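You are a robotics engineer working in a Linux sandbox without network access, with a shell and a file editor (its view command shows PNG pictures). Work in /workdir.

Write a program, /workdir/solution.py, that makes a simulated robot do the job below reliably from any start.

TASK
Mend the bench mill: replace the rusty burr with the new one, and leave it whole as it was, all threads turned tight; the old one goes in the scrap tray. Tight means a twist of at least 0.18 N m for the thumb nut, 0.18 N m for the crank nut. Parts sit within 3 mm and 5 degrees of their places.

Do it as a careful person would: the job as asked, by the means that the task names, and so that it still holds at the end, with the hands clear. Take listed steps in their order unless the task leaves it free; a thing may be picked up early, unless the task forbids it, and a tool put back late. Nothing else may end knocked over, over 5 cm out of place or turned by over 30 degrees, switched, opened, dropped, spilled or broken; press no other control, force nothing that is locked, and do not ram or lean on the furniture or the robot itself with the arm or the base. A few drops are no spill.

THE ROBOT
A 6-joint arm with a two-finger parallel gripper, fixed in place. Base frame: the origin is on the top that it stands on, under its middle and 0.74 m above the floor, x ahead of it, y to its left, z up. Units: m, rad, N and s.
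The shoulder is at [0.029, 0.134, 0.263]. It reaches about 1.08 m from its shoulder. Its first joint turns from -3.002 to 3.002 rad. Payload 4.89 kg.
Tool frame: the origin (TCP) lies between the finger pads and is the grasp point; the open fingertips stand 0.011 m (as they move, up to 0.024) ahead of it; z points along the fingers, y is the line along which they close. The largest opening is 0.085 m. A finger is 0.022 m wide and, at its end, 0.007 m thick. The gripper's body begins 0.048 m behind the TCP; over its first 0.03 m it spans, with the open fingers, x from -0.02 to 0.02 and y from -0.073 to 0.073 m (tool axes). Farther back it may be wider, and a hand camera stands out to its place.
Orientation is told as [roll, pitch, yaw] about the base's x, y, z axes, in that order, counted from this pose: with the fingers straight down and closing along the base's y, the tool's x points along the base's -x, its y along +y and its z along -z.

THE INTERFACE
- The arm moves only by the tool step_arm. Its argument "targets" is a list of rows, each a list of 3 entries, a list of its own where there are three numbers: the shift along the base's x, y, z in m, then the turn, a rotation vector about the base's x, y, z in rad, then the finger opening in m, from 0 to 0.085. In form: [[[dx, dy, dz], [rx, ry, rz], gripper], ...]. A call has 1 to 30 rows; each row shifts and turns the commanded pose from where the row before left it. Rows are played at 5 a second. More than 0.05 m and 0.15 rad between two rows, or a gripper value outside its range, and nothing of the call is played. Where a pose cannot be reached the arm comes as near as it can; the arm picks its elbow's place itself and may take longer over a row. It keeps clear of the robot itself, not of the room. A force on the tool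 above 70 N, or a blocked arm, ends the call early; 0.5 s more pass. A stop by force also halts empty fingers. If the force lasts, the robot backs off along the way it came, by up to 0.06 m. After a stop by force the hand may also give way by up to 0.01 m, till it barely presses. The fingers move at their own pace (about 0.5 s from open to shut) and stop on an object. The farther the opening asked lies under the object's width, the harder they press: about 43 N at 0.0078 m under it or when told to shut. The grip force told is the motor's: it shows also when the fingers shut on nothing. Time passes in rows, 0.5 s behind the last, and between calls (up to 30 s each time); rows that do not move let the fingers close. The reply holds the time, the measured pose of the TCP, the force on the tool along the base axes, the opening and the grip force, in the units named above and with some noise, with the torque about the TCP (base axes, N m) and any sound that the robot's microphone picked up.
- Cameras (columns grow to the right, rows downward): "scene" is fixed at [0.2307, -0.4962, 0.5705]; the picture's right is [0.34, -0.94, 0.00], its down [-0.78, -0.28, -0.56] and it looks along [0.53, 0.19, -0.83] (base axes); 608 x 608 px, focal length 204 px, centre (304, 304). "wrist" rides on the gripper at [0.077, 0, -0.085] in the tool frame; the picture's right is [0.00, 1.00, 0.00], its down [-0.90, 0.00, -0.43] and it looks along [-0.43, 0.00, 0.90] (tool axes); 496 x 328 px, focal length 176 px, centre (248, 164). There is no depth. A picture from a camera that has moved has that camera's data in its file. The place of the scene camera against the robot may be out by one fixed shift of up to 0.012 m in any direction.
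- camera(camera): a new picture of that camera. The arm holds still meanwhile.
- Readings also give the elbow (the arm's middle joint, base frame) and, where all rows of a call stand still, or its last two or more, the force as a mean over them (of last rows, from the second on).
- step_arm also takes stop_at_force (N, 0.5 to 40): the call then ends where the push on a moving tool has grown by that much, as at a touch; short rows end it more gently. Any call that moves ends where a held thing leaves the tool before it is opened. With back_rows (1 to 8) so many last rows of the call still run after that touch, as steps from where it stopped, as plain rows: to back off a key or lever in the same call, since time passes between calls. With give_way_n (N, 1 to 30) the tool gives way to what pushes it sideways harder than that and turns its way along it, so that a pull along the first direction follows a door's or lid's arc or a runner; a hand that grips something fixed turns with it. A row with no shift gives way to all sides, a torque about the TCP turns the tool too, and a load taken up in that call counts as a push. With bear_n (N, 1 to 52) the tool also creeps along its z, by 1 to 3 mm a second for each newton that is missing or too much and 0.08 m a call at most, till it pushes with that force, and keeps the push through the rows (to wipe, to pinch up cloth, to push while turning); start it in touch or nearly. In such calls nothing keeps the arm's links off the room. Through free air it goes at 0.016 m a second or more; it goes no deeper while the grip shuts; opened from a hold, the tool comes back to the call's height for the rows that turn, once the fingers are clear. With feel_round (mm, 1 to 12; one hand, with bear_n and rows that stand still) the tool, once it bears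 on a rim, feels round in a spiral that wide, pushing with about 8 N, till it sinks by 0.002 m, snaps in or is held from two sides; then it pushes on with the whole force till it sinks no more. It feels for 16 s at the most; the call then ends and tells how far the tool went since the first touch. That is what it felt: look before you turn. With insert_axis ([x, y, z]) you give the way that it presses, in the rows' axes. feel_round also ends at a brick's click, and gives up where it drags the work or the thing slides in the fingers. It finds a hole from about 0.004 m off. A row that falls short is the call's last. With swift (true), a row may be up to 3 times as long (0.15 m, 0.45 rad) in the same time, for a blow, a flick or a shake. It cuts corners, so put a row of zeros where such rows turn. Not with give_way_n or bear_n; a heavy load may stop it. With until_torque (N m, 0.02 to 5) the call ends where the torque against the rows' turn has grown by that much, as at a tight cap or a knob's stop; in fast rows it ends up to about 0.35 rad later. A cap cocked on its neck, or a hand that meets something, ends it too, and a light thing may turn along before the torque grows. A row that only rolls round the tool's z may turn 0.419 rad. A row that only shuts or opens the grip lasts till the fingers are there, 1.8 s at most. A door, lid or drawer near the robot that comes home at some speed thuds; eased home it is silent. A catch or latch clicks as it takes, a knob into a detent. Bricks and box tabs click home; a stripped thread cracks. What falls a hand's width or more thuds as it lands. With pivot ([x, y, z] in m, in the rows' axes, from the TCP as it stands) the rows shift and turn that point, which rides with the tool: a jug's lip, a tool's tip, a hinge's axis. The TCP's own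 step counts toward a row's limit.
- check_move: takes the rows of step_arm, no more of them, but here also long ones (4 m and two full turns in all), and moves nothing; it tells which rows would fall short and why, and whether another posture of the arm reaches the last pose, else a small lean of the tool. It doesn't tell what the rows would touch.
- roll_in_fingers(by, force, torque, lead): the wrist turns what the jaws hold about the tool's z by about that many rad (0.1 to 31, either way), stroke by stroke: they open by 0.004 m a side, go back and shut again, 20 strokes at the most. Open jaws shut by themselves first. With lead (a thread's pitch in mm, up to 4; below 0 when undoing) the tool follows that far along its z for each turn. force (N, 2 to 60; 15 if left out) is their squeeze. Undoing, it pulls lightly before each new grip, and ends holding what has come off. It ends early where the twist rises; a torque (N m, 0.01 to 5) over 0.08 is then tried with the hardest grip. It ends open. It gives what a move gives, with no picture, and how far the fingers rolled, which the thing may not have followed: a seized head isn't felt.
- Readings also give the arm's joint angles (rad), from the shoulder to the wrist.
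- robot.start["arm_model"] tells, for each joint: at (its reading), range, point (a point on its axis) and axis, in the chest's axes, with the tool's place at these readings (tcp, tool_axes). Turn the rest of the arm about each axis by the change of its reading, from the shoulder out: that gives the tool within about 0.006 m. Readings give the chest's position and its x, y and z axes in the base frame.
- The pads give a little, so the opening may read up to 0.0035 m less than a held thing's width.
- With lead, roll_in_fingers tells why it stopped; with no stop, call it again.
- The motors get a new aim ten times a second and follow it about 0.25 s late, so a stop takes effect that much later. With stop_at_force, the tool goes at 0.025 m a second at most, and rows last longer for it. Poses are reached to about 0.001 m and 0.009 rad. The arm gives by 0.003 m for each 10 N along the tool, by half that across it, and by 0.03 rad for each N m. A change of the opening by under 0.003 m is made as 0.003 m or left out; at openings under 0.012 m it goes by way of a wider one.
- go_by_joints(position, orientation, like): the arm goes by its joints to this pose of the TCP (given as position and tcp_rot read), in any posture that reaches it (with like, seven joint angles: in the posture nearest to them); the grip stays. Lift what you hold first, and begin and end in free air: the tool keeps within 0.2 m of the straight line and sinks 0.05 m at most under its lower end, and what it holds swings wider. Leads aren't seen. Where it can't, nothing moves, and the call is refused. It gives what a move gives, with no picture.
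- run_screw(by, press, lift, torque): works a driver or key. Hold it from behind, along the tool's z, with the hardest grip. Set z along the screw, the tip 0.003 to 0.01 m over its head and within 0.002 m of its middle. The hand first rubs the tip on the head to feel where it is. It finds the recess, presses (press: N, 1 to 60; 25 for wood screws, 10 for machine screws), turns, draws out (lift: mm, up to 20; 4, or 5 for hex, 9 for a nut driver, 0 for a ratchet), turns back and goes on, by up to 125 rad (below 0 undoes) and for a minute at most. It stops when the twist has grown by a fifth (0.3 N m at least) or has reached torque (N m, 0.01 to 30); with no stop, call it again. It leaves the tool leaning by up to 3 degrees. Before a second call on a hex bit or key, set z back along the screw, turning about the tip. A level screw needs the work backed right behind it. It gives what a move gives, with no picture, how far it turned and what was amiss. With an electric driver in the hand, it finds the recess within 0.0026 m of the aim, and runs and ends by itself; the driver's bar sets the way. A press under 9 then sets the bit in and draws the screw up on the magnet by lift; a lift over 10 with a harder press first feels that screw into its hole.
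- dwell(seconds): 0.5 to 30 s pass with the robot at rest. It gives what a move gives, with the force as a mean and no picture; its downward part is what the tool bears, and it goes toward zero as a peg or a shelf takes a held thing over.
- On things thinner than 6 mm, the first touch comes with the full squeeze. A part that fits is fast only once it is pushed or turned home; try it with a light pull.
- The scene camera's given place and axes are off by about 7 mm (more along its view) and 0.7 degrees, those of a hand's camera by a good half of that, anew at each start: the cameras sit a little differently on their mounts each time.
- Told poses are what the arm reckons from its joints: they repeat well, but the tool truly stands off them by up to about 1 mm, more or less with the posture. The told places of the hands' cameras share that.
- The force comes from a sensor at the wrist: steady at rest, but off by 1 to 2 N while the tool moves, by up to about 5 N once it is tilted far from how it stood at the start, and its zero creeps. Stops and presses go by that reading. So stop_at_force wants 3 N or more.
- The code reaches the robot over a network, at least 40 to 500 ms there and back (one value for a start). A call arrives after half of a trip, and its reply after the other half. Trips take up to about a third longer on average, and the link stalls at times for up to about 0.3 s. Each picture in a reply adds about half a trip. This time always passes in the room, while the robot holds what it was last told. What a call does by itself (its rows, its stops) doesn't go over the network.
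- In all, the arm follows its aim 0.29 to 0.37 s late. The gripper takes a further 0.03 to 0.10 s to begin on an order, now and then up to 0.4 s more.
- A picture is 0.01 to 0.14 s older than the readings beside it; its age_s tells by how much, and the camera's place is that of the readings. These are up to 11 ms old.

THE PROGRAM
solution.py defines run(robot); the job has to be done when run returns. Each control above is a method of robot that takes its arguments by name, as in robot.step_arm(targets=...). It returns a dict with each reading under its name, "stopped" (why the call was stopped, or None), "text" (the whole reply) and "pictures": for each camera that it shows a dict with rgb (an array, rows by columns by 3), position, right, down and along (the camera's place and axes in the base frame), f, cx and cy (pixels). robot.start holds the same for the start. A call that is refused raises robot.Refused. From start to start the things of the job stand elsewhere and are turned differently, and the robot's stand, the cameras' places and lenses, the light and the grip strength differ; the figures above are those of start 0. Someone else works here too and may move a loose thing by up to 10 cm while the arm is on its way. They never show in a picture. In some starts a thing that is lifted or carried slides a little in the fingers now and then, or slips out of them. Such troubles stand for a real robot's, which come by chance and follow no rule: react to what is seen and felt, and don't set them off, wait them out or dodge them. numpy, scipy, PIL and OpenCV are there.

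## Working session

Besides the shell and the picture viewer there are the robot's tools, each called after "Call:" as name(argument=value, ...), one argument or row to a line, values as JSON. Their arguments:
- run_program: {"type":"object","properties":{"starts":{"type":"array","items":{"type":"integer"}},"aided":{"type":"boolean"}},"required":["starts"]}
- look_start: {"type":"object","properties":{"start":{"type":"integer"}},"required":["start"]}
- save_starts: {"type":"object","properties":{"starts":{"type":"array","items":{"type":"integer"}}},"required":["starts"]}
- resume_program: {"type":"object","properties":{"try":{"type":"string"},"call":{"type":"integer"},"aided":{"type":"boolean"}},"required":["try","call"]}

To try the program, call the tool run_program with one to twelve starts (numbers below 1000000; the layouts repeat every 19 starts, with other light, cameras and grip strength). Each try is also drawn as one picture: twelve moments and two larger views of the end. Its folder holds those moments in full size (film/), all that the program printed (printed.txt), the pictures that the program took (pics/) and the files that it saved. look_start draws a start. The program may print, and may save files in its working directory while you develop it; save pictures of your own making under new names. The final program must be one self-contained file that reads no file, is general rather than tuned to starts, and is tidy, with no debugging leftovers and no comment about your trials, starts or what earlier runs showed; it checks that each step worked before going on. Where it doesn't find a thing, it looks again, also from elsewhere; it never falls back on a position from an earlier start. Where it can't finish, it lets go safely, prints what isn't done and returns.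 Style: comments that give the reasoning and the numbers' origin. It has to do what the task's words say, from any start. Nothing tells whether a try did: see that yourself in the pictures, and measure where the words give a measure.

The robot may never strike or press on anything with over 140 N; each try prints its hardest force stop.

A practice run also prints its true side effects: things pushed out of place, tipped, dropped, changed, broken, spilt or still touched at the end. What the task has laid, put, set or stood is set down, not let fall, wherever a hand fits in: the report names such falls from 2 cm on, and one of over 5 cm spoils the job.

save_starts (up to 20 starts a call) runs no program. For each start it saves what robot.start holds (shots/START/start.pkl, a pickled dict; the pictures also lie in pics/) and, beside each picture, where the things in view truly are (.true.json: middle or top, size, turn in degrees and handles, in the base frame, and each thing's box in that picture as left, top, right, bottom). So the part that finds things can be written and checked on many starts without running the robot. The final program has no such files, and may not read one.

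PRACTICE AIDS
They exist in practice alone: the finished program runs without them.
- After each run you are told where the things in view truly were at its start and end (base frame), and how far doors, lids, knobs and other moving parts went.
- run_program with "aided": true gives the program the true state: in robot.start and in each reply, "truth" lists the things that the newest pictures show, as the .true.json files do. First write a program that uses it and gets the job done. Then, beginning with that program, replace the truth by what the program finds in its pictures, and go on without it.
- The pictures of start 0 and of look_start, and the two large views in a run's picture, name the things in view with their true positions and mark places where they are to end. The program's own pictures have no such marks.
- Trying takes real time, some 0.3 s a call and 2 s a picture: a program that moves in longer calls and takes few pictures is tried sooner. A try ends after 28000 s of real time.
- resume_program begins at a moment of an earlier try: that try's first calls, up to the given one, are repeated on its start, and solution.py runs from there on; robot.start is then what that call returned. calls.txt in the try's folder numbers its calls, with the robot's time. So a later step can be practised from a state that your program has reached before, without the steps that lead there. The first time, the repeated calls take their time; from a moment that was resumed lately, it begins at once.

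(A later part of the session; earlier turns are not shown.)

Call:
run_program(
  starts=[600,601,602,603,604,605,606,607,608],
)

```text
start 600: the program ran to its end; ended at 1299 s after 525 calls; force stops 0; side effects: none; picture: runs/058_start600/film.png
truly, at the start (base frame, m): bench mill middle [0.468, -0.348, 0.089], turned 13.0 degrees; grinding cone middle [0.468, -0.348, 0.086], turned 13.0 degrees; burr middle [0.268, -0.341, 0.011], turned 102.0 degrees; copper hopper middle [0.468, -0.348, 0.123], turned 13.0 degrees; mill crank middle [0.459, -0.307, 0.173], turned 103.0 degrees; thumb nut middle [0.398, -0.365, 0.112], turned 13.0 degrees; thumb nut middle [0.538, -0.331, 0.112], turned 13.0 degrees; crank nut middle [0.468, -0.348, 0.174], turned 13.0 degrees; rusty burr middle [0.468, -0.348, 0.087], turned 13.0 degrees; burr scrap top [0.702, -0.38, 0.004], turned 0.0 degrees; leaflet middle [0.645, -0.07, 0.133], turned -1.0 degrees; scrap tray middle [0.702, -0.38, 0.013], turned 0.0 degrees
truly, at the end (base frame, m): bench mill middle [0.468, -0.346, 0.089], turned 14.0 degrees; grinding cone middle [0.468, -0.346, 0.086], turned 14.0 degrees; burr middle [0.468, -0.346, 0.087], turned -64.0 degrees; copper hopper middle [0.468, -0.345, 0.123], turned 14.0 degrees; mill crank middle [0.457, -0.305, 0.172], turned 104.0 degrees; thumb nut middle [0.398, -0.363, 0.112], turned -101.0 degrees; thumb nut middle [0.538, -0.328, 0.112], turned -26.0 degrees; crank nut middle [0.468, -0.346, 0.174], turned -131.0 degrees; rusty burr middle [0.703, -0.378, 0.015], turned 7.0 degrees; burr scrap top [0.702, -0.38, 0.004], turned 0.0 degrees; leaflet middle [0.645, -0.07, 0.133], turned -1.0 degrees
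The mill has its new burr and is whole again; the rusty burr is in the tray.

start 601: the program ran to its end; ended at 1299 s after 526 calls; force stops 0; side effects: none; picture: runs/058_start601/film.png
truly, at the start (base frame, m): bench mill middle [0.491, -0.35, 0.089], turned -46.0 degrees; grinding cone middle [0.491, -0.35, 0.086], turned -46.0 degrees; burr middle [0.258, -0.474, 0.011], turned -59.0 degrees; copper hopper middle [0.491, -0.35, 0.123], turned -46.0 degrees; mill crank middle [0.522, -0.32, 0.173], turned 44.0 degrees; thumb nut middle [0.441, -0.298, 0.112], turned -46.0 degrees; thumb nut middle [0.541, -0.402, 0.112], turned -46.0 degrees; crank nut middle [0.491, -0.35, 0.174], turned -46.0 degrees; rusty burr middle [0.491, -0.35, 0.087], turned -46.0 degrees; burr scrap top [0.752, -0.33, 0.004], turned 0.0 degrees
truly, at the end (base frame, m): bench mill middle [0.491, -0.349, 0.089], turned -46.0 degrees; grinding cone middle [0.491, -0.349, 0.086], turned -46.0 degrees; burr middle [0.491, -0.349, 0.087], turned 10.0 degrees; copper hopper middle [0.491, -0.349, 0.123], turned -46.0 degrees; mill crank middle [0.52, -0.319, 0.172], turned 45.0 degrees; thumb nut middle [0.441, -0.297, 0.112], turned -86.0 degrees; thumb nut middle [0.541, -0.401, 0.112], turned -68.0 degrees; crank nut middle [0.491, -0.349, 0.174], turned 159.0 degrees; rusty burr middle [0.751, -0.33, 0.015], turned -46.0 degrees; burr scrap top [0.752, -0.33, 0.004], turned 0.0 degrees; leaflet middle [0.615, -0.059, 0.133], turned 2.0 degrees
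Trouble: the hopper slipped out of the fingers.
The mill has its new burr and is whole again; the rusty burr is in the tray.

start 602: the program ran to its end; ended at 1820 s after 681 calls; force stops 0; side effects: none; picture: runs/058_start602/film.png
truly, at the start (base frame, m): bench mill middle [0.423, -0.287, 0.089], turned -2.0 degrees; grinding cone middle [0.423, -0.287, 0.086], turned -2.0 degrees; burr middle [0.307, -0.491, 0.011], turned -45.0 degrees; copper hopper middle [0.423, -0.287, 0.123], turned -2.0 degrees; mill crank middle [0.424, -0.245, 0.173], turned 88.0 degrees; thumb nut middle [0.351, -0.285, 0.112], turned -2.0 degrees; thumb nut middle [0.495, -0.289, 0.112], turned -2.0 degrees; crank nut middle [0.423, -0.287, 0.174], turned -2.0 degrees; rusty burr middle [0.423, -0.287, 0.087], turned -2.0 degrees; burr scrap top [0.652, -0.33, 0.004], turned 0.0 degrees; leaflet middle [0.635, -0.029, 0.133], turned 11.0 degrees; scrap tray middle [0.652, -0.33, 0.013], turned 0.0 degrees
truly, at the end (base frame, m): bench mill middle [0.422, -0.285, 0.089], turned -2.0 degrees; grinding cone middle [0.422, -0.285, 0.086], turned -2.0 degrees; burr middle [0.423, -0.285, 0.087], turned -42.0 degrees; copper hopper middle [0.422, -0.285, 0.123], turned -2.0 degrees; mill crank middle [0.423, -0.243, 0.172], turned 88.0 degrees; thumb nut middle [0.35, -0.282, 0.112], turned 121.0 degrees; thumb nut middle [0.494, -0.287, 0.112], turned 6.0 degrees; crank nut middle [0.422, -0.285, 0.174], turned -162.0 degrees; rusty burr middle [0.648, -0.327, 0.015], turned 50.0 degrees; burr scrap top [0.652, -0.33, 0.004], turned 0.0 degrees; leaflet middle [0.635, -0.029, 0.133], turned 11.0 degrees
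Trouble: the thumb nut is not where the fingers shut.
Trouble: the thumb nut slipped out of the fingers.
The mill has its new burr and is whole again; the rusty burr is in the tray.

start 603: the program ran to its end; ended at 1544 s after 628 calls; force stops 0; side effects: none; picture: runs/058_start603/film.png
truly, at the start (base frame, m): bench mill middle [0.505, -0.275, 0.089], turned -4.0 degrees; burr middle [0.418, -0.522, 0.011], turned -90.0 degrees; copper hopper middle [0.505, -0.275, 0.123], turned -4.0 degrees; mill crank middle [0.508, -0.233, 0.173], turned 86.0 degrees; thumb nut middle [0.433, -0.271, 0.112], turned -4.0 degrees; thumb nut middle [0.577, -0.28, 0.112], turned -4.0 degrees; crank nut middle [0.505, -0.275, 0.174], turned -4.0 degrees; rusty burr middle [0.505, -0.275, 0.087], turned -4.0 degrees; burr scrap top [0.752, -0.33, 0.004], turned 0.0 degrees
truly, at the end (base frame, m): bench mill middle [0.504, -0.274, 0.089], turned -4.0 degrees; burr middle [0.504, -0.274, 0.087], turned -89.0 degrees; copper hopper middle [0.505, -0.275, 0.123], turned -4.0 degrees; mill crank middle [0.508, -0.232, 0.172], turned 85.0 degrees; thumb nut middle [0.433, -0.269, 0.112], turned -87.0 degrees; thumb nut middle [0.576, -0.28, 0.112], turned 4.0 degrees; crank nut middle [0.504, -0.274, 0.174], turned 48.0 degrees; rusty burr middle [0.751, -0.33, 0.015], turned -3.0 degrees; burr scrap top [0.752, -0.33, 0.004], turned 0.0 degrees; leaflet middle [0.654, -0.013, 0.133], turned -12.0 degrees
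The mill has its new burr and is whole again; the rusty burr is in the tray.

start 604: the program ran to its end; ended at 1275 s after 495 calls; force stops 0; side effects: none; picture: runs/058_start604/film.png
truly, at the start (base frame, m): bench mill middle [0.321, -0.345, 0.089], turned 22.0 degrees; grinding cone middle [0.321, -0.345, 0.086], turned 22.0 degrees; burr middle [0.102, -0.339, 0.011], turned 72.0 degrees; copper hopper middle [0.321, -0.345, 0.123], turned 22.0 degrees; mill crank middle [0.305, -0.306, 0.173], turned 112.0 degrees; thumb nut middle [0.255, -0.373, 0.112], turned 22.0 degrees; thumb nut middle [0.388, -0.318, 0.112], turned 22.0 degrees; crank nut middle [0.321, -0.345, 0.174], turned 22.0 degrees; burr scrap top [0.602, -0.33, 0.004], turned 0.0 degrees
truly, at the end (base frame, m): bench mill middle [0.321, -0.342, 0.089], turned 23.0 degrees; grinding cone middle [0.321, -0.342, 0.086], turned 23.0 degrees; copper hopper middle [0.321, -0.342, 0.123], turned 23.0 degrees; mill crank middle [0.304, -0.304, 0.172], turned 113.0 degrees; thumb nut middle [0.255, -0.37, 0.112], turned -124.0 degrees; thumb nut middle [0.387, -0.314, 0.112], turned -15.0 degrees; crank nut middle [0.321, -0.342, 0.174], turned 19.0 degrees; rusty burr middle [0.601, -0.326, 0.015], turned 20.0 degrees; burr scrap top [0.602, -0.33, 0.004], turned 0.0 degrees; leaflet middle [0.497, -0.052, 0.133], turned -7.0 degrees
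The mill has its new burr and is whole again; the rusty burr is in the tray.

start 605: the program ran to its end; ended at 1381 s after 502 calls; force stops 0; side effects: none; picture: runs/058_start605/film.png
truly, at the start (base frame, m): bench mill middle [0.462, -0.275, 0.089], turned -13.0 degrees; grinding cone middle [0.462, -0.275, 0.086], turned -13.0 degrees; burr middle [0.26, -0.313, 0.011], turned -108.0 degrees; copper hopper middle [0.462, -0.275, 0.123], turned -13.0 degrees; mill crank middle [0.472, -0.233, 0.173], turned 77.0 degrees; thumb nut middle [0.392, -0.258, 0.112], turned -13.0 degrees; thumb nut middle [0.532, -0.292, 0.112], turned -13.0 degrees; crank nut middle [0.462, -0.275, 0.174], turned -13.0 degrees; rusty burr middle [0.462, -0.275, 0.087], turned -13.0 degrees; burr scrap top [0.752, -0.33, 0.004], turned 0.0 degrees; scrap tray middle [0.752, -0.33, 0.013], turned 0.0 degrees; white grounds cup middle [0.637, -0.545, 0.019], turned -14.0 degrees
truly, at the end (base frame, m): bench mill middle [0.461, -0.273, 0.089], turned -14.0 degrees; burr middle [0.461, -0.273, 0.087], turned -109.0 degrees; copper hopper middle [0.461, -0.274, 0.123], turned -14.0 degrees; mill crank middle [0.471, -0.233, 0.172], turned 75.0 degrees; thumb nut middle [0.391, -0.256, 0.112], turned -107.0 degrees; thumb nut middle [0.531, -0.291, 0.112], turned -88.0 degrees; crank nut middle [0.461, -0.273, 0.174], turned -155.0 degrees; rusty burr middle [0.751, -0.328, 0.015], turned 12.0 degrees; burr scrap top [0.752, -0.33, 0.004], turned 0.0 degrees; leaflet middle [0.756, 0.023, 0.133], turned 1.0 degrees
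The mill has its new burr and is whole again; the rusty burr is in the tray.

start 606: the program ran to its end; ended at 1402 s after 519 calls; force stops 0; side effects: none; picture: runs/058_start606/film.png
truly, at the start (base frame, m): bench mill middle [0.41, -0.4, 0.089], turned -33.0 degrees; grinding cone middle [0.41, -0.4, 0.086], turned -33.0 degrees; burr middle [0.205, -0.38, 0.011], turned 43.0 degrees; copper hopper middle [0.41, -0.4, 0.123], turned -33.0 degrees; mill crank middle [0.433, -0.365, 0.173], turned 57.0 degrees; thumb nut middle [0.35, -0.361, 0.112], turned -33.0 degrees; thumb nut middle [0.471, -0.439, 0.112], turned -33.0 degrees; crank nut middle [0.41, -0.4, 0.174], turned -33.0 degrees; burr scrap top [0.652, -0.38, 0.004], turned 0.0 degrees; leaflet middle [0.52, -0.094, 0.133], turned 20.0 degrees; scrap tray middle [0.652, -0.38, 0.013], turned 0.0 degrees
truly, at the end (base frame, m): bench mill middle [0.41, -0.399, 0.089], turned -34.0 degrees; grinding cone middle [0.41, -0.399, 0.086], turned -34.0 degrees; burr middle [0.41, -0.398, 0.087], turned -34.0 degrees; copper hopper middle [0.41, -0.4, 0.123], turned -34.0 degrees; mill crank middle [0.433, -0.364, 0.172], turned 56.0 degrees; thumb nut middle [0.35, -0.359, 0.112], turned 9.0 degrees; thumb nut middle [0.47, -0.439, 0.112], turned -56.0 degrees; crank nut middle [0.41, -0.399, 0.174], turned 102.0 degrees; rusty burr middle [0.65, -0.379, 0.015], turned 6.0 degrees; burr scrap top [0.652, -0.38, 0.004], turned 0.0 degrees; leaflet middle [0.52, -0.094, 0.133], turned 20.0 degrees
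The mill has its new burr and is whole again; the rusty burr is in the tray.

start 607: the program ran to its end; ended at 1629 s after 646 calls; force stops 0; side effects: none; picture: runs/058_start607/film.png
truly, at the start (base frame, m): bench mill middle [0.532, -0.411, 0.089], turned 16.0 degrees; grinding cone middle [0.532, -0.411, 0.086], turned 16.0 degrees; burr middle [0.261, -0.354, 0.011], turned 57.0 degrees; copper hopper middle [0.532, -0.411, 0.123], turned 16.0 degrees; mill crank middle [0.52, -0.37, 0.173], turned 106.0 degrees; thumb nut middle [0.463, -0.431, 0.112], turned 16.0 degrees; thumb nut middle [0.601, -0.392, 0.112], turned 16.0 degrees; crank nut middle [0.532, -0.411, 0.174], turned 16.0 degrees; burr scrap top [0.752, -0.38, 0.004], turned 0.0 degrees
truly, at the end (base frame, m): bench mill middle [0.531, -0.41, 0.089], turned 15.0 degrees; grinding cone middle [0.531, -0.409, 0.086], turned 15.0 degrees; burr middle [0.531, -0.41, 0.087], turned -38.0 degrees; copper hopper middle [0.532, -0.409, 0.123], turned 15.0 degrees; mill crank middle [0.521, -0.369, 0.172], turned 104.0 degrees; thumb nut middle [0.462, -0.429, 0.112], turned -161.0 degrees; thumb nut middle [0.601, -0.39, 0.112], turned -2.0 degrees; crank nut middle [0.531, -0.41, 0.174], turned 22.0 degrees; rusty burr middle [0.751, -0.376, 0.015], turned 10.0 degrees; burr scrap top [0.752, -0.38, 0.004], turned 0.0 degrees; leaflet middle [0.784, -0.129, 0.133], turned 18.0 degrees
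Trouble: the hopper slipped out of the fingers.
The mill has its new burr and is whole again; the rusty burr is in the tray.

start 608: the program ran to its end; ended at 1670 s after 664 calls; force stops 0; side effects: none; picture: runs/058_start608/film.png
truly, at the start (base frame, m): bench mill middle [0.435, -0.452, 0.089], turned -5.0 degrees; grinding cone middle [0.435, -0.452, 0.086], turned -5.0 degrees; burr middle [0.264, -0.538, 0.011], turned 171.0 degrees; copper hopper middle [0.435, -0.452, 0.123], turned -5.0 degrees; mill crank middle [0.438, -0.41, 0.173], turned 85.0 degrees; thumb nut middle [0.363, -0.446, 0.112], turned -5.0 degrees; thumb nut middle [0.507, -0.458, 0.112], turned -5.0 degrees; crank nut middle [0.435, -0.452, 0.174], turned -5.0 degrees; burr scrap top [0.652, -0.38, 0.004], turned 0.0 degrees
truly, at the end (base frame, m): bench mill middle [0.435, -0.45, 0.089], turned -5.0 degrees; grinding cone middle [0.435, -0.45, 0.086], turned -5.0 degrees; burr middle [0.435, -0.451, 0.087], turned 78.0 degrees; copper hopper middle [0.435, -0.45, 0.123], turned -5.0 degrees; mill crank middle [0.439, -0.409, 0.172], turned 84.0 degrees; thumb nut middle [0.363, -0.444, 0.112], turned 46.0 degrees; thumb nut middle [0.506, -0.456, 0.112], turned 45.0 degrees; crank nut middle [0.435, -0.45, 0.174], turned 137.0 degrees; rusty burr middle [0.65, -0.373, 0.015], turned -5.0 degrees; burr scrap top [0.652, -0.38, 0.004], turned 0.0 degrees; leaflet middle [0.485, -0.082, 0.133], turned -1.0 degrees
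Trouble: the hopper slipped out of the fingers.
Trouble: the hopper lies nowhere loose, so it has dropped onto its post.
Trouble: the hopper slipped out of the fingers.
The mill has its new burr and is whole again; the rusty burr is in the tray.
```

```bash
cd /workdir; md5sum solution.py; ls runs | tail -14
```

```text
41e668fac0b2b0b7e03faf8e68695e93  solution.py
055_start517
055_start518
056_start511
056_start516
057_start516
058_start600
058_start601
058_start602
058_start603
058_start604
058_start605
058_start606
058_start607
058_start608
```

Call:
run_program(
  starts=[609,610,611,612,613,614,615,616,617,618],
)

```text
start 609: the program ran to its end; ended at 1471 s after 543 calls; force stops 0; side effects: none; picture: runs/059_start609/film.png
truly, at the start (base frame, m): bench mill middle [0.501, -0.326, 0.089], turned -10.0 degrees; burr middle [0.271, -0.344, 0.011], turned 89.0 degrees; copper hopper middle [0.501, -0.326, 0.123], turned -10.0 degrees; mill crank middle [0.508, -0.284, 0.173], turned 80.0 degrees; thumb nut middle [0.43, -0.314, 0.112], turned -10.0 degrees; thumb nut middle [0.572, -0.338, 0.112], turned -10.0 degrees; crank nut middle [0.501, -0.326, 0.174], turned -10.0 degrees; rusty burr middle [0.501, -0.326, 0.087], turned -10.0 degrees; burr scrap top [0.702, -0.33, 0.004], turned 0.0 degrees; leaflet middle [0.64, -0.006, 0.133], turned -2.0 degrees
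truly, at the end (base frame, m): bench mill middle [0.5, -0.325, 0.089], turned -10.0 degrees; burr middle [0.501, -0.325, 0.087], turned -169.0 degrees; copper hopper middle [0.501, -0.324, 0.123], turned -10.0 degrees; mill crank middle [0.508, -0.283, 0.172], turned 79.0 degrees; thumb nut middle [0.43, -0.312, 0.112], turned -2.0 degrees; thumb nut middle [0.571, -0.337, 0.112], turned -18.0 degrees; crank nut middle [0.5, -0.325, 0.174], turned -158.0 degrees; rusty burr middle [0.701, -0.327, 0.015], turned -17.0 degrees; burr scrap top [0.702, -0.33, 0.004], turned 0.0 degrees; leaflet middle [0.64, -0.006, 0.133], turned -2.0 degrees
Trouble: the new burr is not where the fingers shut.
The mill has its new burr and is whole again; the rusty burr is in the tray.

start 610: the program ran to its end; ended at 1218 s after 497 calls; force stops 0; side effects: none; picture: runs/059_start610/film.png
truly, at the start (base frame, m): bench mill middle [0.419, -0.402, 0.089], turned -3.0 degrees; grinding cone middle [0.419, -0.402, 0.086], turned -3.0 degrees; burr middle [0.261, -0.229, 0.011], turned -52.0 degrees; copper hopper middle [0.419, -0.402, 0.123], turned -3.0 degrees; mill crank middle [0.422, -0.359, 0.173], turned 87.0 degrees; thumb nut middle [0.348, -0.398, 0.112], turned -3.0 degrees; thumb nut middle [0.491, -0.406, 0.112], turned -3.0 degrees; crank nut middle [0.419, -0.402, 0.174], turned -3.0 degrees; rusty burr middle [0.419, -0.402, 0.087], turned -3.0 degrees; burr scrap top [0.631, -0.239, 0.004], turned 76.0 degrees; scrap tray middle [0.631, -0.239, 0.013], turned 76.0 degrees; white grounds cup middle [0.587, -0.495, 0.019], turned -14.0 degrees; leaflet middle [0.711, 0.038, 0.133], turned 12.0 degrees
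truly, at the end (base frame, m): bench mill middle [0.419, -0.4, 0.089], turned -4.0 degrees; grinding cone middle [0.419, -0.4, 0.086], turned -4.0 degrees; burr middle [0.42, -0.4, 0.087], turned -90.0 degrees; copper hopper middle [0.419, -0.4, 0.123], turned -4.0 degrees; mill crank middle [0.421, -0.358, 0.172], turned 86.0 degrees; thumb nut middle [0.347, -0.396, 0.112], turned -35.0 degrees; thumb nut middle [0.491, -0.405, 0.112], turned -43.0 degrees; crank nut middle [0.419, -0.4, 0.174], turned 163.0 degrees; rusty burr middle [0.634, -0.239, 0.015], turned -56.0 degrees; burr scrap top [0.631, -0.239, 0.004], turned 76.0 degrees; leaflet middle [0.711, 0.038, 0.133], turned 12.0 degrees
The mill has its new burr and is whole again; the rusty burr is in the tray.

start 611: the program ran to its end; ended at 1215 s after 505 calls; force stops 0; side effects: none; picture: runs/059_start611/film.png
truly, at the start (base frame, m): bench mill middle [0.543, -0.387, 0.089], turned -12.0 degrees; grinding cone middle [0.543, -0.387, 0.086], turned -12.0 degrees; burr middle [0.568, -0.227, 0.011], turned 78.0 degrees; copper hopper middle [0.543, -0.387, 0.123], turned -12.0 degrees; mill crank middle [0.552, -0.345, 0.173], turned 78.0 degrees; thumb nut middle [0.473, -0.372, 0.112], turned -12.0 degrees; thumb nut middle [0.614, -0.402, 0.112], turned -12.0 degrees; crank nut middle [0.543, -0.387, 0.174], turned -12.0 degrees; rusty burr middle [0.543, -0.387, 0.087], turned -12.0 degrees; burr scrap top [0.752, -0.33, 0.004], turned 0.0 degrees
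truly, at the end (base frame, m): bench mill middle [0.543, -0.386, 0.089], turned -12.0 degrees; grinding cone middle [0.543, -0.386, 0.086], turned -12.0 degrees; burr middle [0.543, -0.386, 0.087], turned -5.0 degrees; copper hopper middle [0.543, -0.387, 0.123], turned -12.0 degrees; mill crank middle [0.551, -0.345, 0.172], turned 78.0 degrees; thumb nut middle [0.473, -0.371, 0.112], turned -69.0 degrees; thumb nut middle [0.613, -0.402, 0.112], turned -23.0 degrees; crank nut middle [0.543, -0.386, 0.174], turned 147.0 degrees; rusty burr middle [0.748, -0.332, 0.015], turned -16.0 degrees; burr scrap top [0.752, -0.33, 0.004], turned 0.0 degrees; leaflet middle [0.637, -0.046, 0.133], turned 11.0 degrees
The mill has its new burr and is whole again; the rusty burr is in the tray.

start 612: the program ran to its end; ended at 1919 s after 662 calls; force stops 0; side effects: none; picture: runs/059_start612/film.png
truly, at the start (base frame, m): bench mill middle [0.468, -0.367, 0.089], turned 29.0 degrees; grinding cone middle [0.468, -0.367, 0.086], turned 29.0 degrees; burr middle [0.159, -0.434, 0.011], turned -31.0 degrees; copper hopper middle [0.468, -0.367, 0.123], turned 29.0 degrees; mill crank middle [0.447, -0.33, 0.173], turned 119.0 degrees; thumb nut middle [0.405, -0.402, 0.112], turned 29.0 degrees; thumb nut middle [0.531, -0.332, 0.112], turned 29.0 degrees; crank nut middle [0.468, -0.367, 0.174], turned 29.0 degrees; burr scrap top [0.702, -0.38, 0.004], turned 0.0 degrees; leaflet middle [0.726, -0.108, 0.133], turned -7.0 degrees; scrap tray middle [0.702, -0.38, 0.013], turned 0.0 degrees
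truly, at the end (base frame, m): bench mill middle [0.466, -0.364, 0.089], turned 29.0 degrees; grinding cone middle [0.466, -0.364, 0.086], turned 29.0 degrees; burr middle [0.466, -0.365, 0.087], turned -143.0 degrees; copper hopper middle [0.466, -0.365, 0.123], turned 29.0 degrees; mill crank middle [0.445, -0.328, 0.172], turned 119.0 degrees; thumb nut middle [0.403, -0.399, 0.112], turned -100.0 degrees; thumb nut middle [0.529, -0.33, 0.112], turned 176.0 degrees; crank nut middle [0.466, -0.364, 0.174], turned -155.0 degrees; rusty burr middle [0.702, -0.377, 0.015], turned 24.0 degrees; burr scrap top [0.702, -0.38, 0.004], turned 0.0 degrees; leaflet middle [0.726, -0.108, 0.133], turned -7.0 degrees
Trouble: the thumb nut slipped out of the fingers.
Trouble: the thumb nut slipped out of the fingers.
The mill has its new burr and is whole again; the rusty burr is in the tray.

start 613: the program ran to its end; ended at 1429 s after 566 calls; force stops 0; side effects: none; picture: runs/059_start613/film.png
truly, at the start (base frame, m): bench mill middle [0.481, -0.373, 0.089], turned 24.0 degrees; grinding cone middle [0.481, -0.373, 0.086], turned 24.0 degrees; burr middle [0.175, -0.312, 0.011], turned -39.0 degrees; copper hopper middle [0.481, -0.373, 0.123], turned 24.0 degrees; mill crank middle [0.464, -0.334, 0.173], turned 114.0 degrees; thumb nut middle [0.415, -0.402, 0.112], turned 24.0 degrees; thumb nut middle [0.547, -0.344, 0.112], turned 24.0 degrees; crank nut middle [0.481, -0.373, 0.174], turned 24.0 degrees; rusty burr middle [0.481, -0.373, 0.087], turned 24.0 degrees; burr scrap top [0.702, -0.38, 0.004], turned 0.0 degrees; leaflet middle [0.645, -0.078, 0.133], turned 17.0 degrees; scrap tray middle [0.702, -0.38, 0.013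], turned 0.0 degrees
truly, at the end (base frame, m): bench mill middle [0.48, -0.371, 0.089], turned 23.0 degrees; grinding cone middle [0.48, -0.371, 0.086], turned 23.0 degrees; burr middle [0.48, -0.372, 0.087], turned -110.0 degrees; copper hopper middle [0.48, -0.371, 0.123], turned 23.0 degrees; mill crank middle [0.462, -0.333, 0.172], turned 114.0 degrees; thumb nut middle [0.413, -0.4, 0.112], turned -5.0 degrees; thumb nut middle [0.546, -0.343, 0.112], turned 5.0 degrees; crank nut middle [0.48, -0.371, 0.174], turned 156.0 degrees; rusty burr middle [0.701, -0.378, 0.015], turned 23.0 degrees; burr scrap top [0.702, -0.38, 0.004], turned 0.0 degrees; leaflet middle [0.645, -0.078, 0.133], turned 17.0 degrees
Trouble: the rusty burr slipped out of the fingers.
Trouble: the rusty burr lies nowhere loose, so it has dropped onto its post.
The mill has its new burr and is whole again; the rusty burr is in the tray.

start 614: the program ran to its end; ended at 1261 s after 497 calls; force stops 0; side effects: none; picture: runs/059_start614/film.png
truly, at the start (base frame, m): bench mill middle [0.498, -0.336, 0.089], turned -24.0 degrees; grinding cone middle [0.498, -0.336, 0.086], turned -24.0 degrees; burr middle [0.371, -0.507, 0.011], turned -25.0 degrees; copper hopper middle [0.498, -0.336, 0.123], turned -24.0 degrees; mill crank middle [0.515, -0.297, 0.172], turned 66.0 degrees; thumb nut middle [0.432, -0.307, 0.112], turned -24.0 degrees; thumb nut middle [0.564, -0.365, 0.112], turned -24.0 degrees; crank nut middle [0.498, -0.336, 0.174], turned -24.0 degrees; rusty burr middle [0.498, -0.336, 0.087], turned -24.0 degrees; burr scrap top [0.752, -0.33, 0.004], turned 0.0 degrees; leaflet middle [0.726, -0.003, 0.133], turned -2.0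 degrees
truly, at the end (base frame, m): bench mill middle [0.498, -0.335, 0.089], turned -24.0 degrees; burr middle [0.498, -0.336, 0.087], turned -26.0 degrees; copper hopper middle [0.498, -0.335, 0.123], turned -24.0 degrees; mill crank middle [0.514, -0.296, 0.172], turned 67.0 degrees; thumb nut middle [0.432, -0.305, 0.112], turned -111.0 degrees; thumb nut middle [0.563, -0.365, 0.112], turned -113.0 degrees; crank nut middle [0.498, -0.335, 0.174], turned -155.0 degrees; rusty burr middle [0.752, -0.327, 0.015], turned -48.0 degrees; burr scrap top [0.752, -0.33, 0.004], turned 0.0 degrees; leaflet middle [0.726, -0.003, 0.133], turned -2.0 degrees
The mill has its new burr and is whole again; the rusty burr is in the tray.

start 615: the program ran to its end; ended at 1255 s after 515 calls; force stops 0; side effects: none; picture: runs/059_start615/film.png
truly, at the start (base frame, m): bench mill middle [0.436, -0.41, 0.089], turned 5.0 degrees; grinding cone middle [0.436, -0.41, 0.086], turned 5.0 degrees; burr middle [0.178, -0.312, 0.011], turned -38.0 degrees; copper hopper middle [0.436, -0.41, 0.123], turned 5.0 degrees; mill crank middle [0.432, -0.368, 0.173], turned 95.0 degrees; thumb nut middle [0.365, -0.417, 0.112], turned 5.0 degrees; thumb nut middle [0.508, -0.404, 0.112], turned 5.0 degrees; crank nut middle [0.436, -0.41, 0.174], turned 5.0 degrees; rusty burr middle [0.436, -0.41, 0.087], turned 5.0 degrees; burr scrap top [0.652, -0.38, 0.004], turned 0.0 degrees; leaflet middle [0.43, -0.104, 0.133], turned 14.0 degrees
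truly, at the end (base frame, m): bench mill middle [0.436, -0.408, 0.089], turned 5.0 degrees; grinding cone middle [0.436, -0.408, 0.086], turned 5.0 degrees; burr middle [0.436, -0.408, 0.087], turned -86.0 degrees; copper hopper middle [0.436, -0.408, 0.123], turned 5.0 degrees; mill crank middle [0.433, -0.366, 0.172], turned 93.0 degrees; thumb nut middle [0.364, -0.415, 0.112], turned -125.0 degrees; thumb nut middle [0.507, -0.402, 0.112], turned 7.0 degrees; crank nut middle [0.436, -0.408, 0.174], turned -142.0 degrees; rusty burr middle [0.65, -0.381, 0.015], turned 73.0 degrees; burr scrap top [0.652, -0.38, 0.004], turned 0.0 degrees; leaflet middle [0.43, -0.104, 0.133], turned 14.0 degrees
The mill has its new burr and is whole again; the rusty burr is in the tray.

start 616: the program ran to its end; ended at 1222 s after 514 calls; force stops 0; side effects: none; picture: runs/059_start616/film.png
truly, at the start (base frame, m): bench mill middle [0.426, -0.368, 0.089], turned 45.0 degrees; grinding cone middle [0.426, -0.367, 0.086], turned 45.0 degrees; burr middle [0.228, -0.217, 0.011], turned 166.0 degrees; copper hopper middle [0.426, -0.367, 0.123], turned 45.0 degrees; mill crank middle [0.396, -0.338, 0.172], turned 135.0 degrees; thumb nut middle [0.375, -0.419, 0.112], turned 45.0 degrees; thumb nut middle [0.477, -0.316, 0.112], turned 45.0 degrees; crank nut middle [0.426, -0.368, 0.174], turned 45.0 degrees; burr scrap top [0.652, -0.33, 0.004], turned 0.0 degrees; leaflet middle [0.444, 0.002, 0.133], turned 3.0 degrees
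truly, at the end (base frame, m): bench mill middle [0.425, -0.366, 0.089], turned 45.0 degrees; grinding cone middle [0.425, -0.366, 0.086], turned 45.0 degrees; burr middle [0.426, -0.366, 0.087], turned 112.0 degrees; copper hopper middle [0.425, -0.366, 0.123], turned 46.0 degrees; mill crank middle [0.395, -0.337, 0.172], turned 135.0 degrees; thumb nut middle [0.374, -0.417, 0.112], turned 51.0 degrees; thumb nut middle [0.475, -0.315, 0.112], turned 72.0 degrees; crank nut middle [0.425, -0.366, 0.174], turned -142.0 degrees; rusty burr middle [0.651, -0.327, 0.015], turned 55.0 degrees; burr scrap top [0.652, -0.33, 0.004], turned 0.0 degrees; leaflet middle [0.482, -0.013, 0.133], turned 5.0 degrees
The mill has its new burr and is whole again; the rusty burr is in the tray.

start 617: the program ran to its end; ended at 1239 s after 515 calls; force stops 0; side effects: none; picture: runs/059_start617/film.png
truly, at the start (base frame, m): bench mill middle [0.352, -0.348, 0.089], turned -15.0 degrees; burr middle [0.523, -0.284, 0.011], turned 46.0 degrees; copper hopper middle [0.352, -0.348, 0.123], turned -15.0 degrees; mill crank middle [0.363, -0.307, 0.172], turned 75.0 degrees; thumb nut middle [0.283, -0.329, 0.112], turned -15.0 degrees; thumb nut middle [0.421, -0.367, 0.112], turned -15.0 degrees; crank nut middle [0.352, -0.348, 0.174], turned -15.0 degrees; rusty burr middle [0.352, -0.348, 0.087], turned -15.0 degrees; burr scrap top [0.652, -0.33, 0.004], turned 0.0 degrees; leaflet middle [0.651, -0.015, 0.133], turned 5.0 degrees
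truly, at the end (base frame, m): bench mill middle [0.352, -0.346, 0.089], turned -16.0 degrees; burr middle [0.351, -0.346, 0.087], turned -36.0 degrees; copper hopper middle [0.352, -0.346, 0.123], turned -15.0 degrees; mill crank middle [0.364, -0.306, 0.172], turned 73.0 degrees; thumb nut middle [0.283, -0.327, 0.112], turned 81.0 degrees; thumb nut middle [0.421, -0.366, 0.112], turned -39.0 degrees; crank nut middle [0.352, -0.346, 0.174], turned -175.0 degrees; rusty burr middle [0.652, -0.329, 0.015], turned -18.0 degrees; burr scrap top [0.652, -0.33, 0.004], turned 0.0 degrees; leaflet middle [0.651, -0.015, 0.133], turned 5.0 degrees
The mill has its new burr and is whole again; the rusty burr is in the tray.

start 618: the program ran to its end; ended at 1278 s after 492 calls; force stops 0; side effects: none; picture: runs/059_start618/film.png
truly, at the start (base frame, m): bench mill middle [0.427, -0.364, 0.089], turned -25.0 degrees; grinding cone middle [0.427, -0.364, 0.086], turned -25.0 degrees; burr middle [0.212, -0.544, 0.011], turned -171.0 degrees; copper hopper middle [0.427, -0.364, 0.123], turned -25.0 degrees; mill crank middle [0.445, -0.325, 0.172], turned 65.0 degrees; thumb nut middle [0.362, -0.334, 0.112], turned -25.0 degrees; thumb nut middle [0.493, -0.394, 0.112], turned -25.0 degrees; crank nut middle [0.427, -0.364, 0.174], turned -25.0 degrees; rusty burr middle [0.427, -0.364, 0.087], turned -25.0 degrees; burr scrap top [0.652, -0.38, 0.004], turned 0.0 degrees
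truly, at the end (base frame, m): bench mill middle [0.427, -0.362, 0.089], turned -25.0 degrees; grinding cone middle [0.427, -0.362, 0.086], turned -25.0 degrees; burr middle [0.427, -0.362, 0.087], turned 97.0 degrees; copper hopper middle [0.427, -0.363, 0.123], turned -25.0 degrees; mill crank middle [0.446, -0.325, 0.172], turned 63.0 degrees; thumb nut middle [0.362, -0.331, 0.112], turned 14.0 degrees; thumb nut middle [0.492, -0.393, 0.112], turned -20.0 degrees; crank nut middle [0.427, -0.362, 0.174], turned -144.0 degrees; rusty burr middle [0.651, -0.379, 0.015], turned -19.0 degrees; burr scrap top [0.652, -0.38, 0.004], turned 0.0 degrees; leaflet middle [0.499, -0.085, 0.133], turned 8.0 degrees
The mill has its new burr and is whole again; the rusty burr is in the tray.
```

```bash
cd /workdir; md5sum solution.py runs/059_start618/solution.py runs/058_start600/solution.py; grep -c slipped runs/05[89]_start6*/printed.txt | grep -v ":0"; grep -l "not where the fingers" runs/05[89]_start6*/printed.txt; python3 - <<'E'
from PIL import Image, ImageDraw
import glob
fs=sorted(glob.glob('runs/058_start604/pics/*_wrist.png'))[21:25]
im=Image.new('RGB',(2*744,2*492))
for k,f in enumerate(fs):
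    p=Image.open(f).convert('RGB').resize((744,492),Image.LANCZOS)
    ImageDraw.Draw(p).text((5,5),f,fill=(255,0,0))
    im.paste(p,((k%2)*744,(k//2)*492))
im.save('/tmp/m604.png')
E
```

```text
41e668fac0b2b0b7e03faf8e68695e93  solution.py
41e668fac0b2b0b7e03faf8e68695e93  runs/059_start618/solution.py
41e668fac0b2b0b7e03faf8e68695e93  runs/058_start600/solution.py
runs/058_start601/printed.txt:1
runs/058_start602/printed.txt:1
runs/058_start607/printed.txt:1
runs/058_start608/printed.txt:2
runs/059_start612/printed.txt:2
runs/059_start613/printed.txt:1
runs/058_start602/printed.txt
runs/059_start609/printed.txt
```

View /tmp/m604.png

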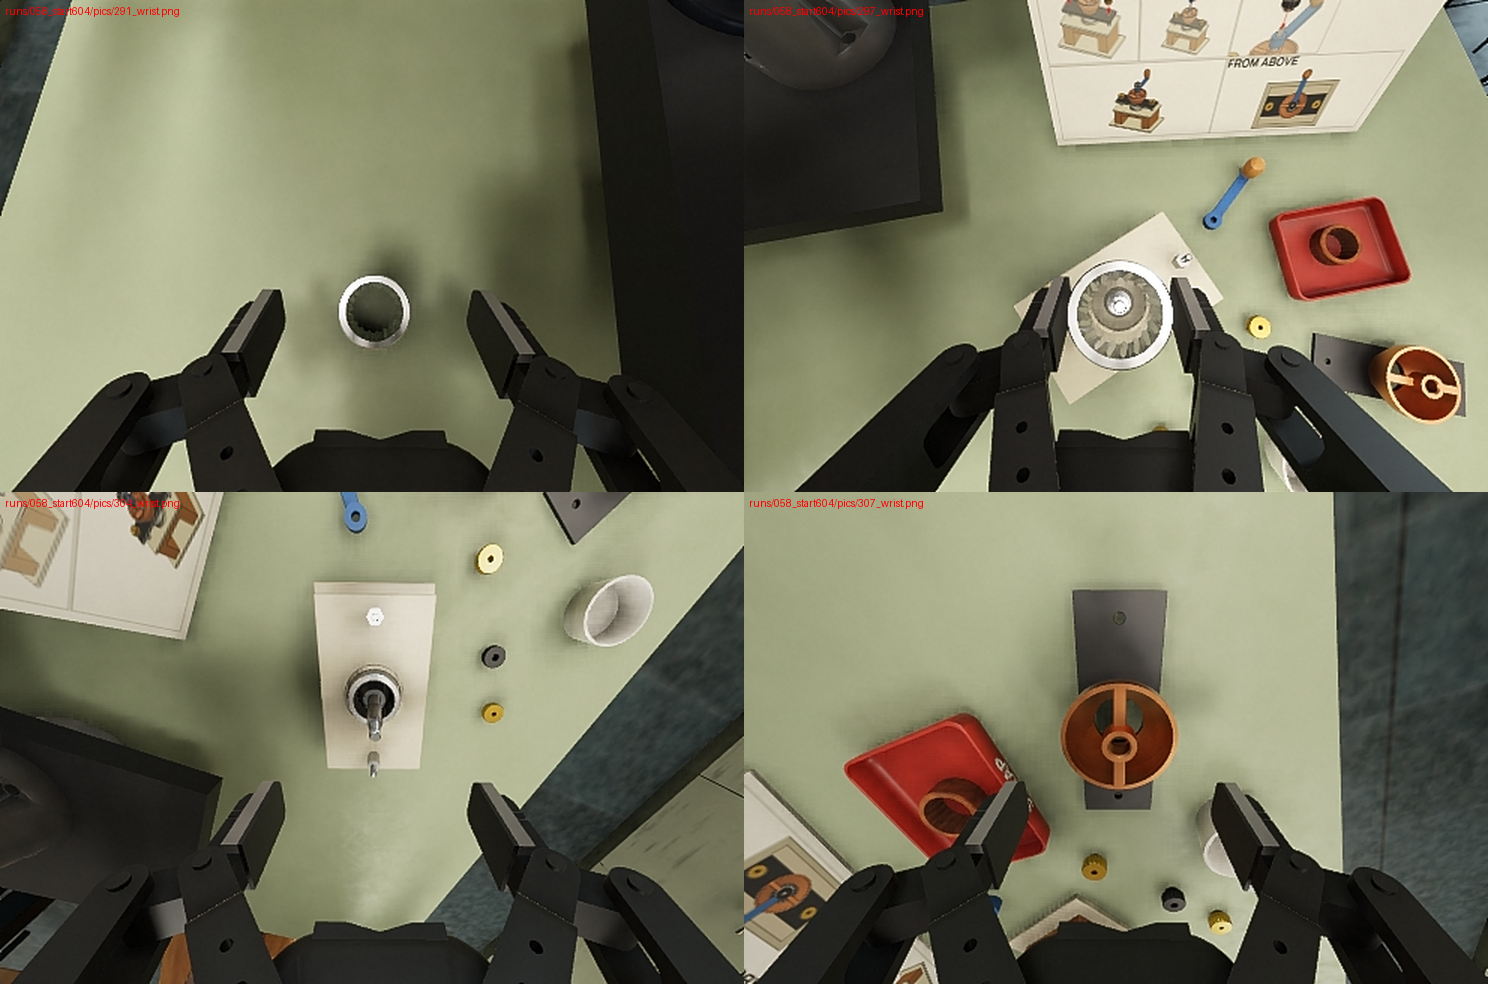

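View /workdir/runs/059_start612/film.png

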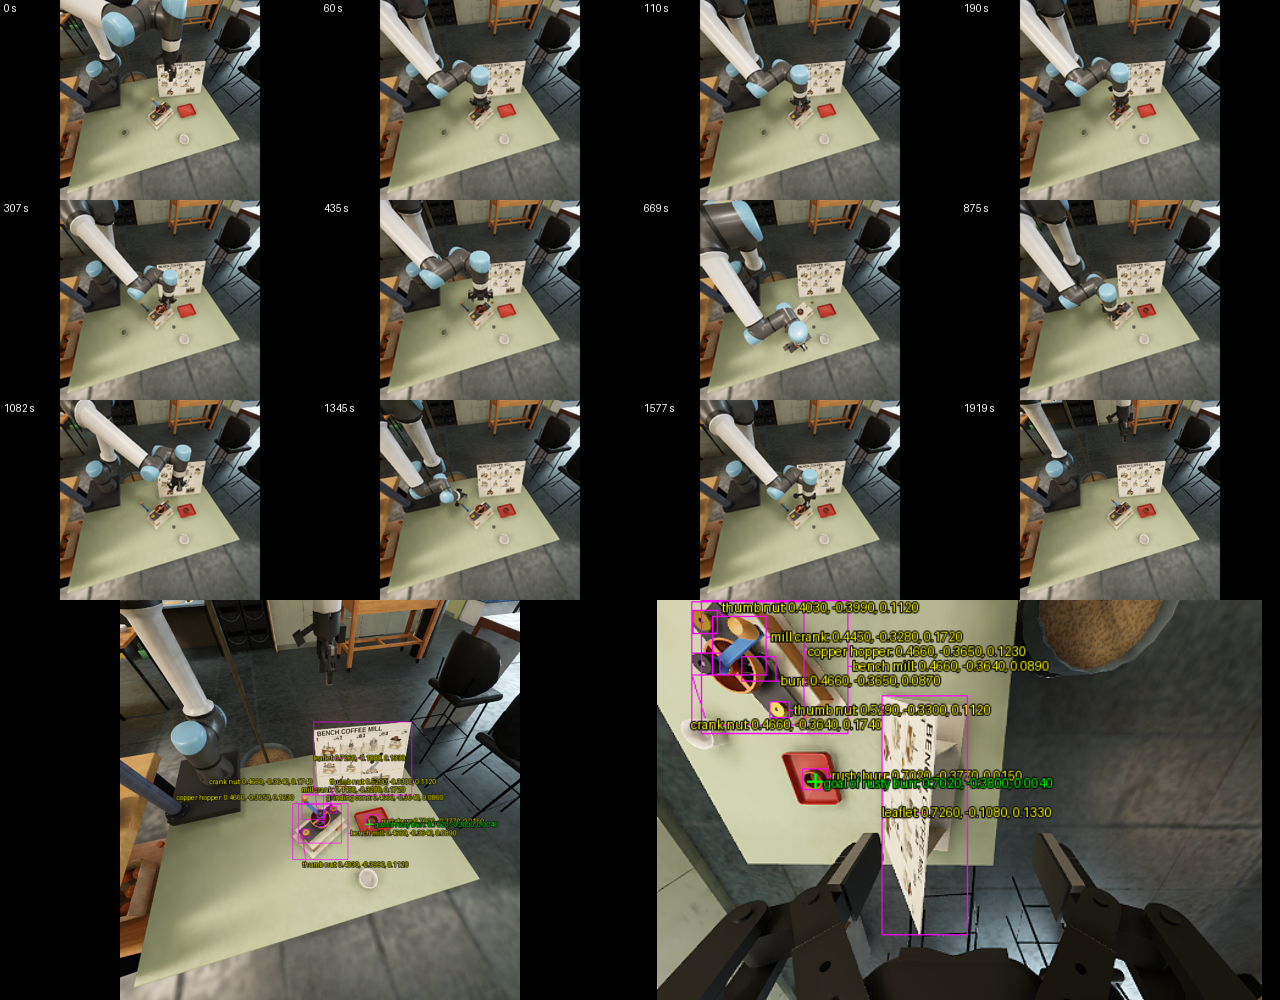

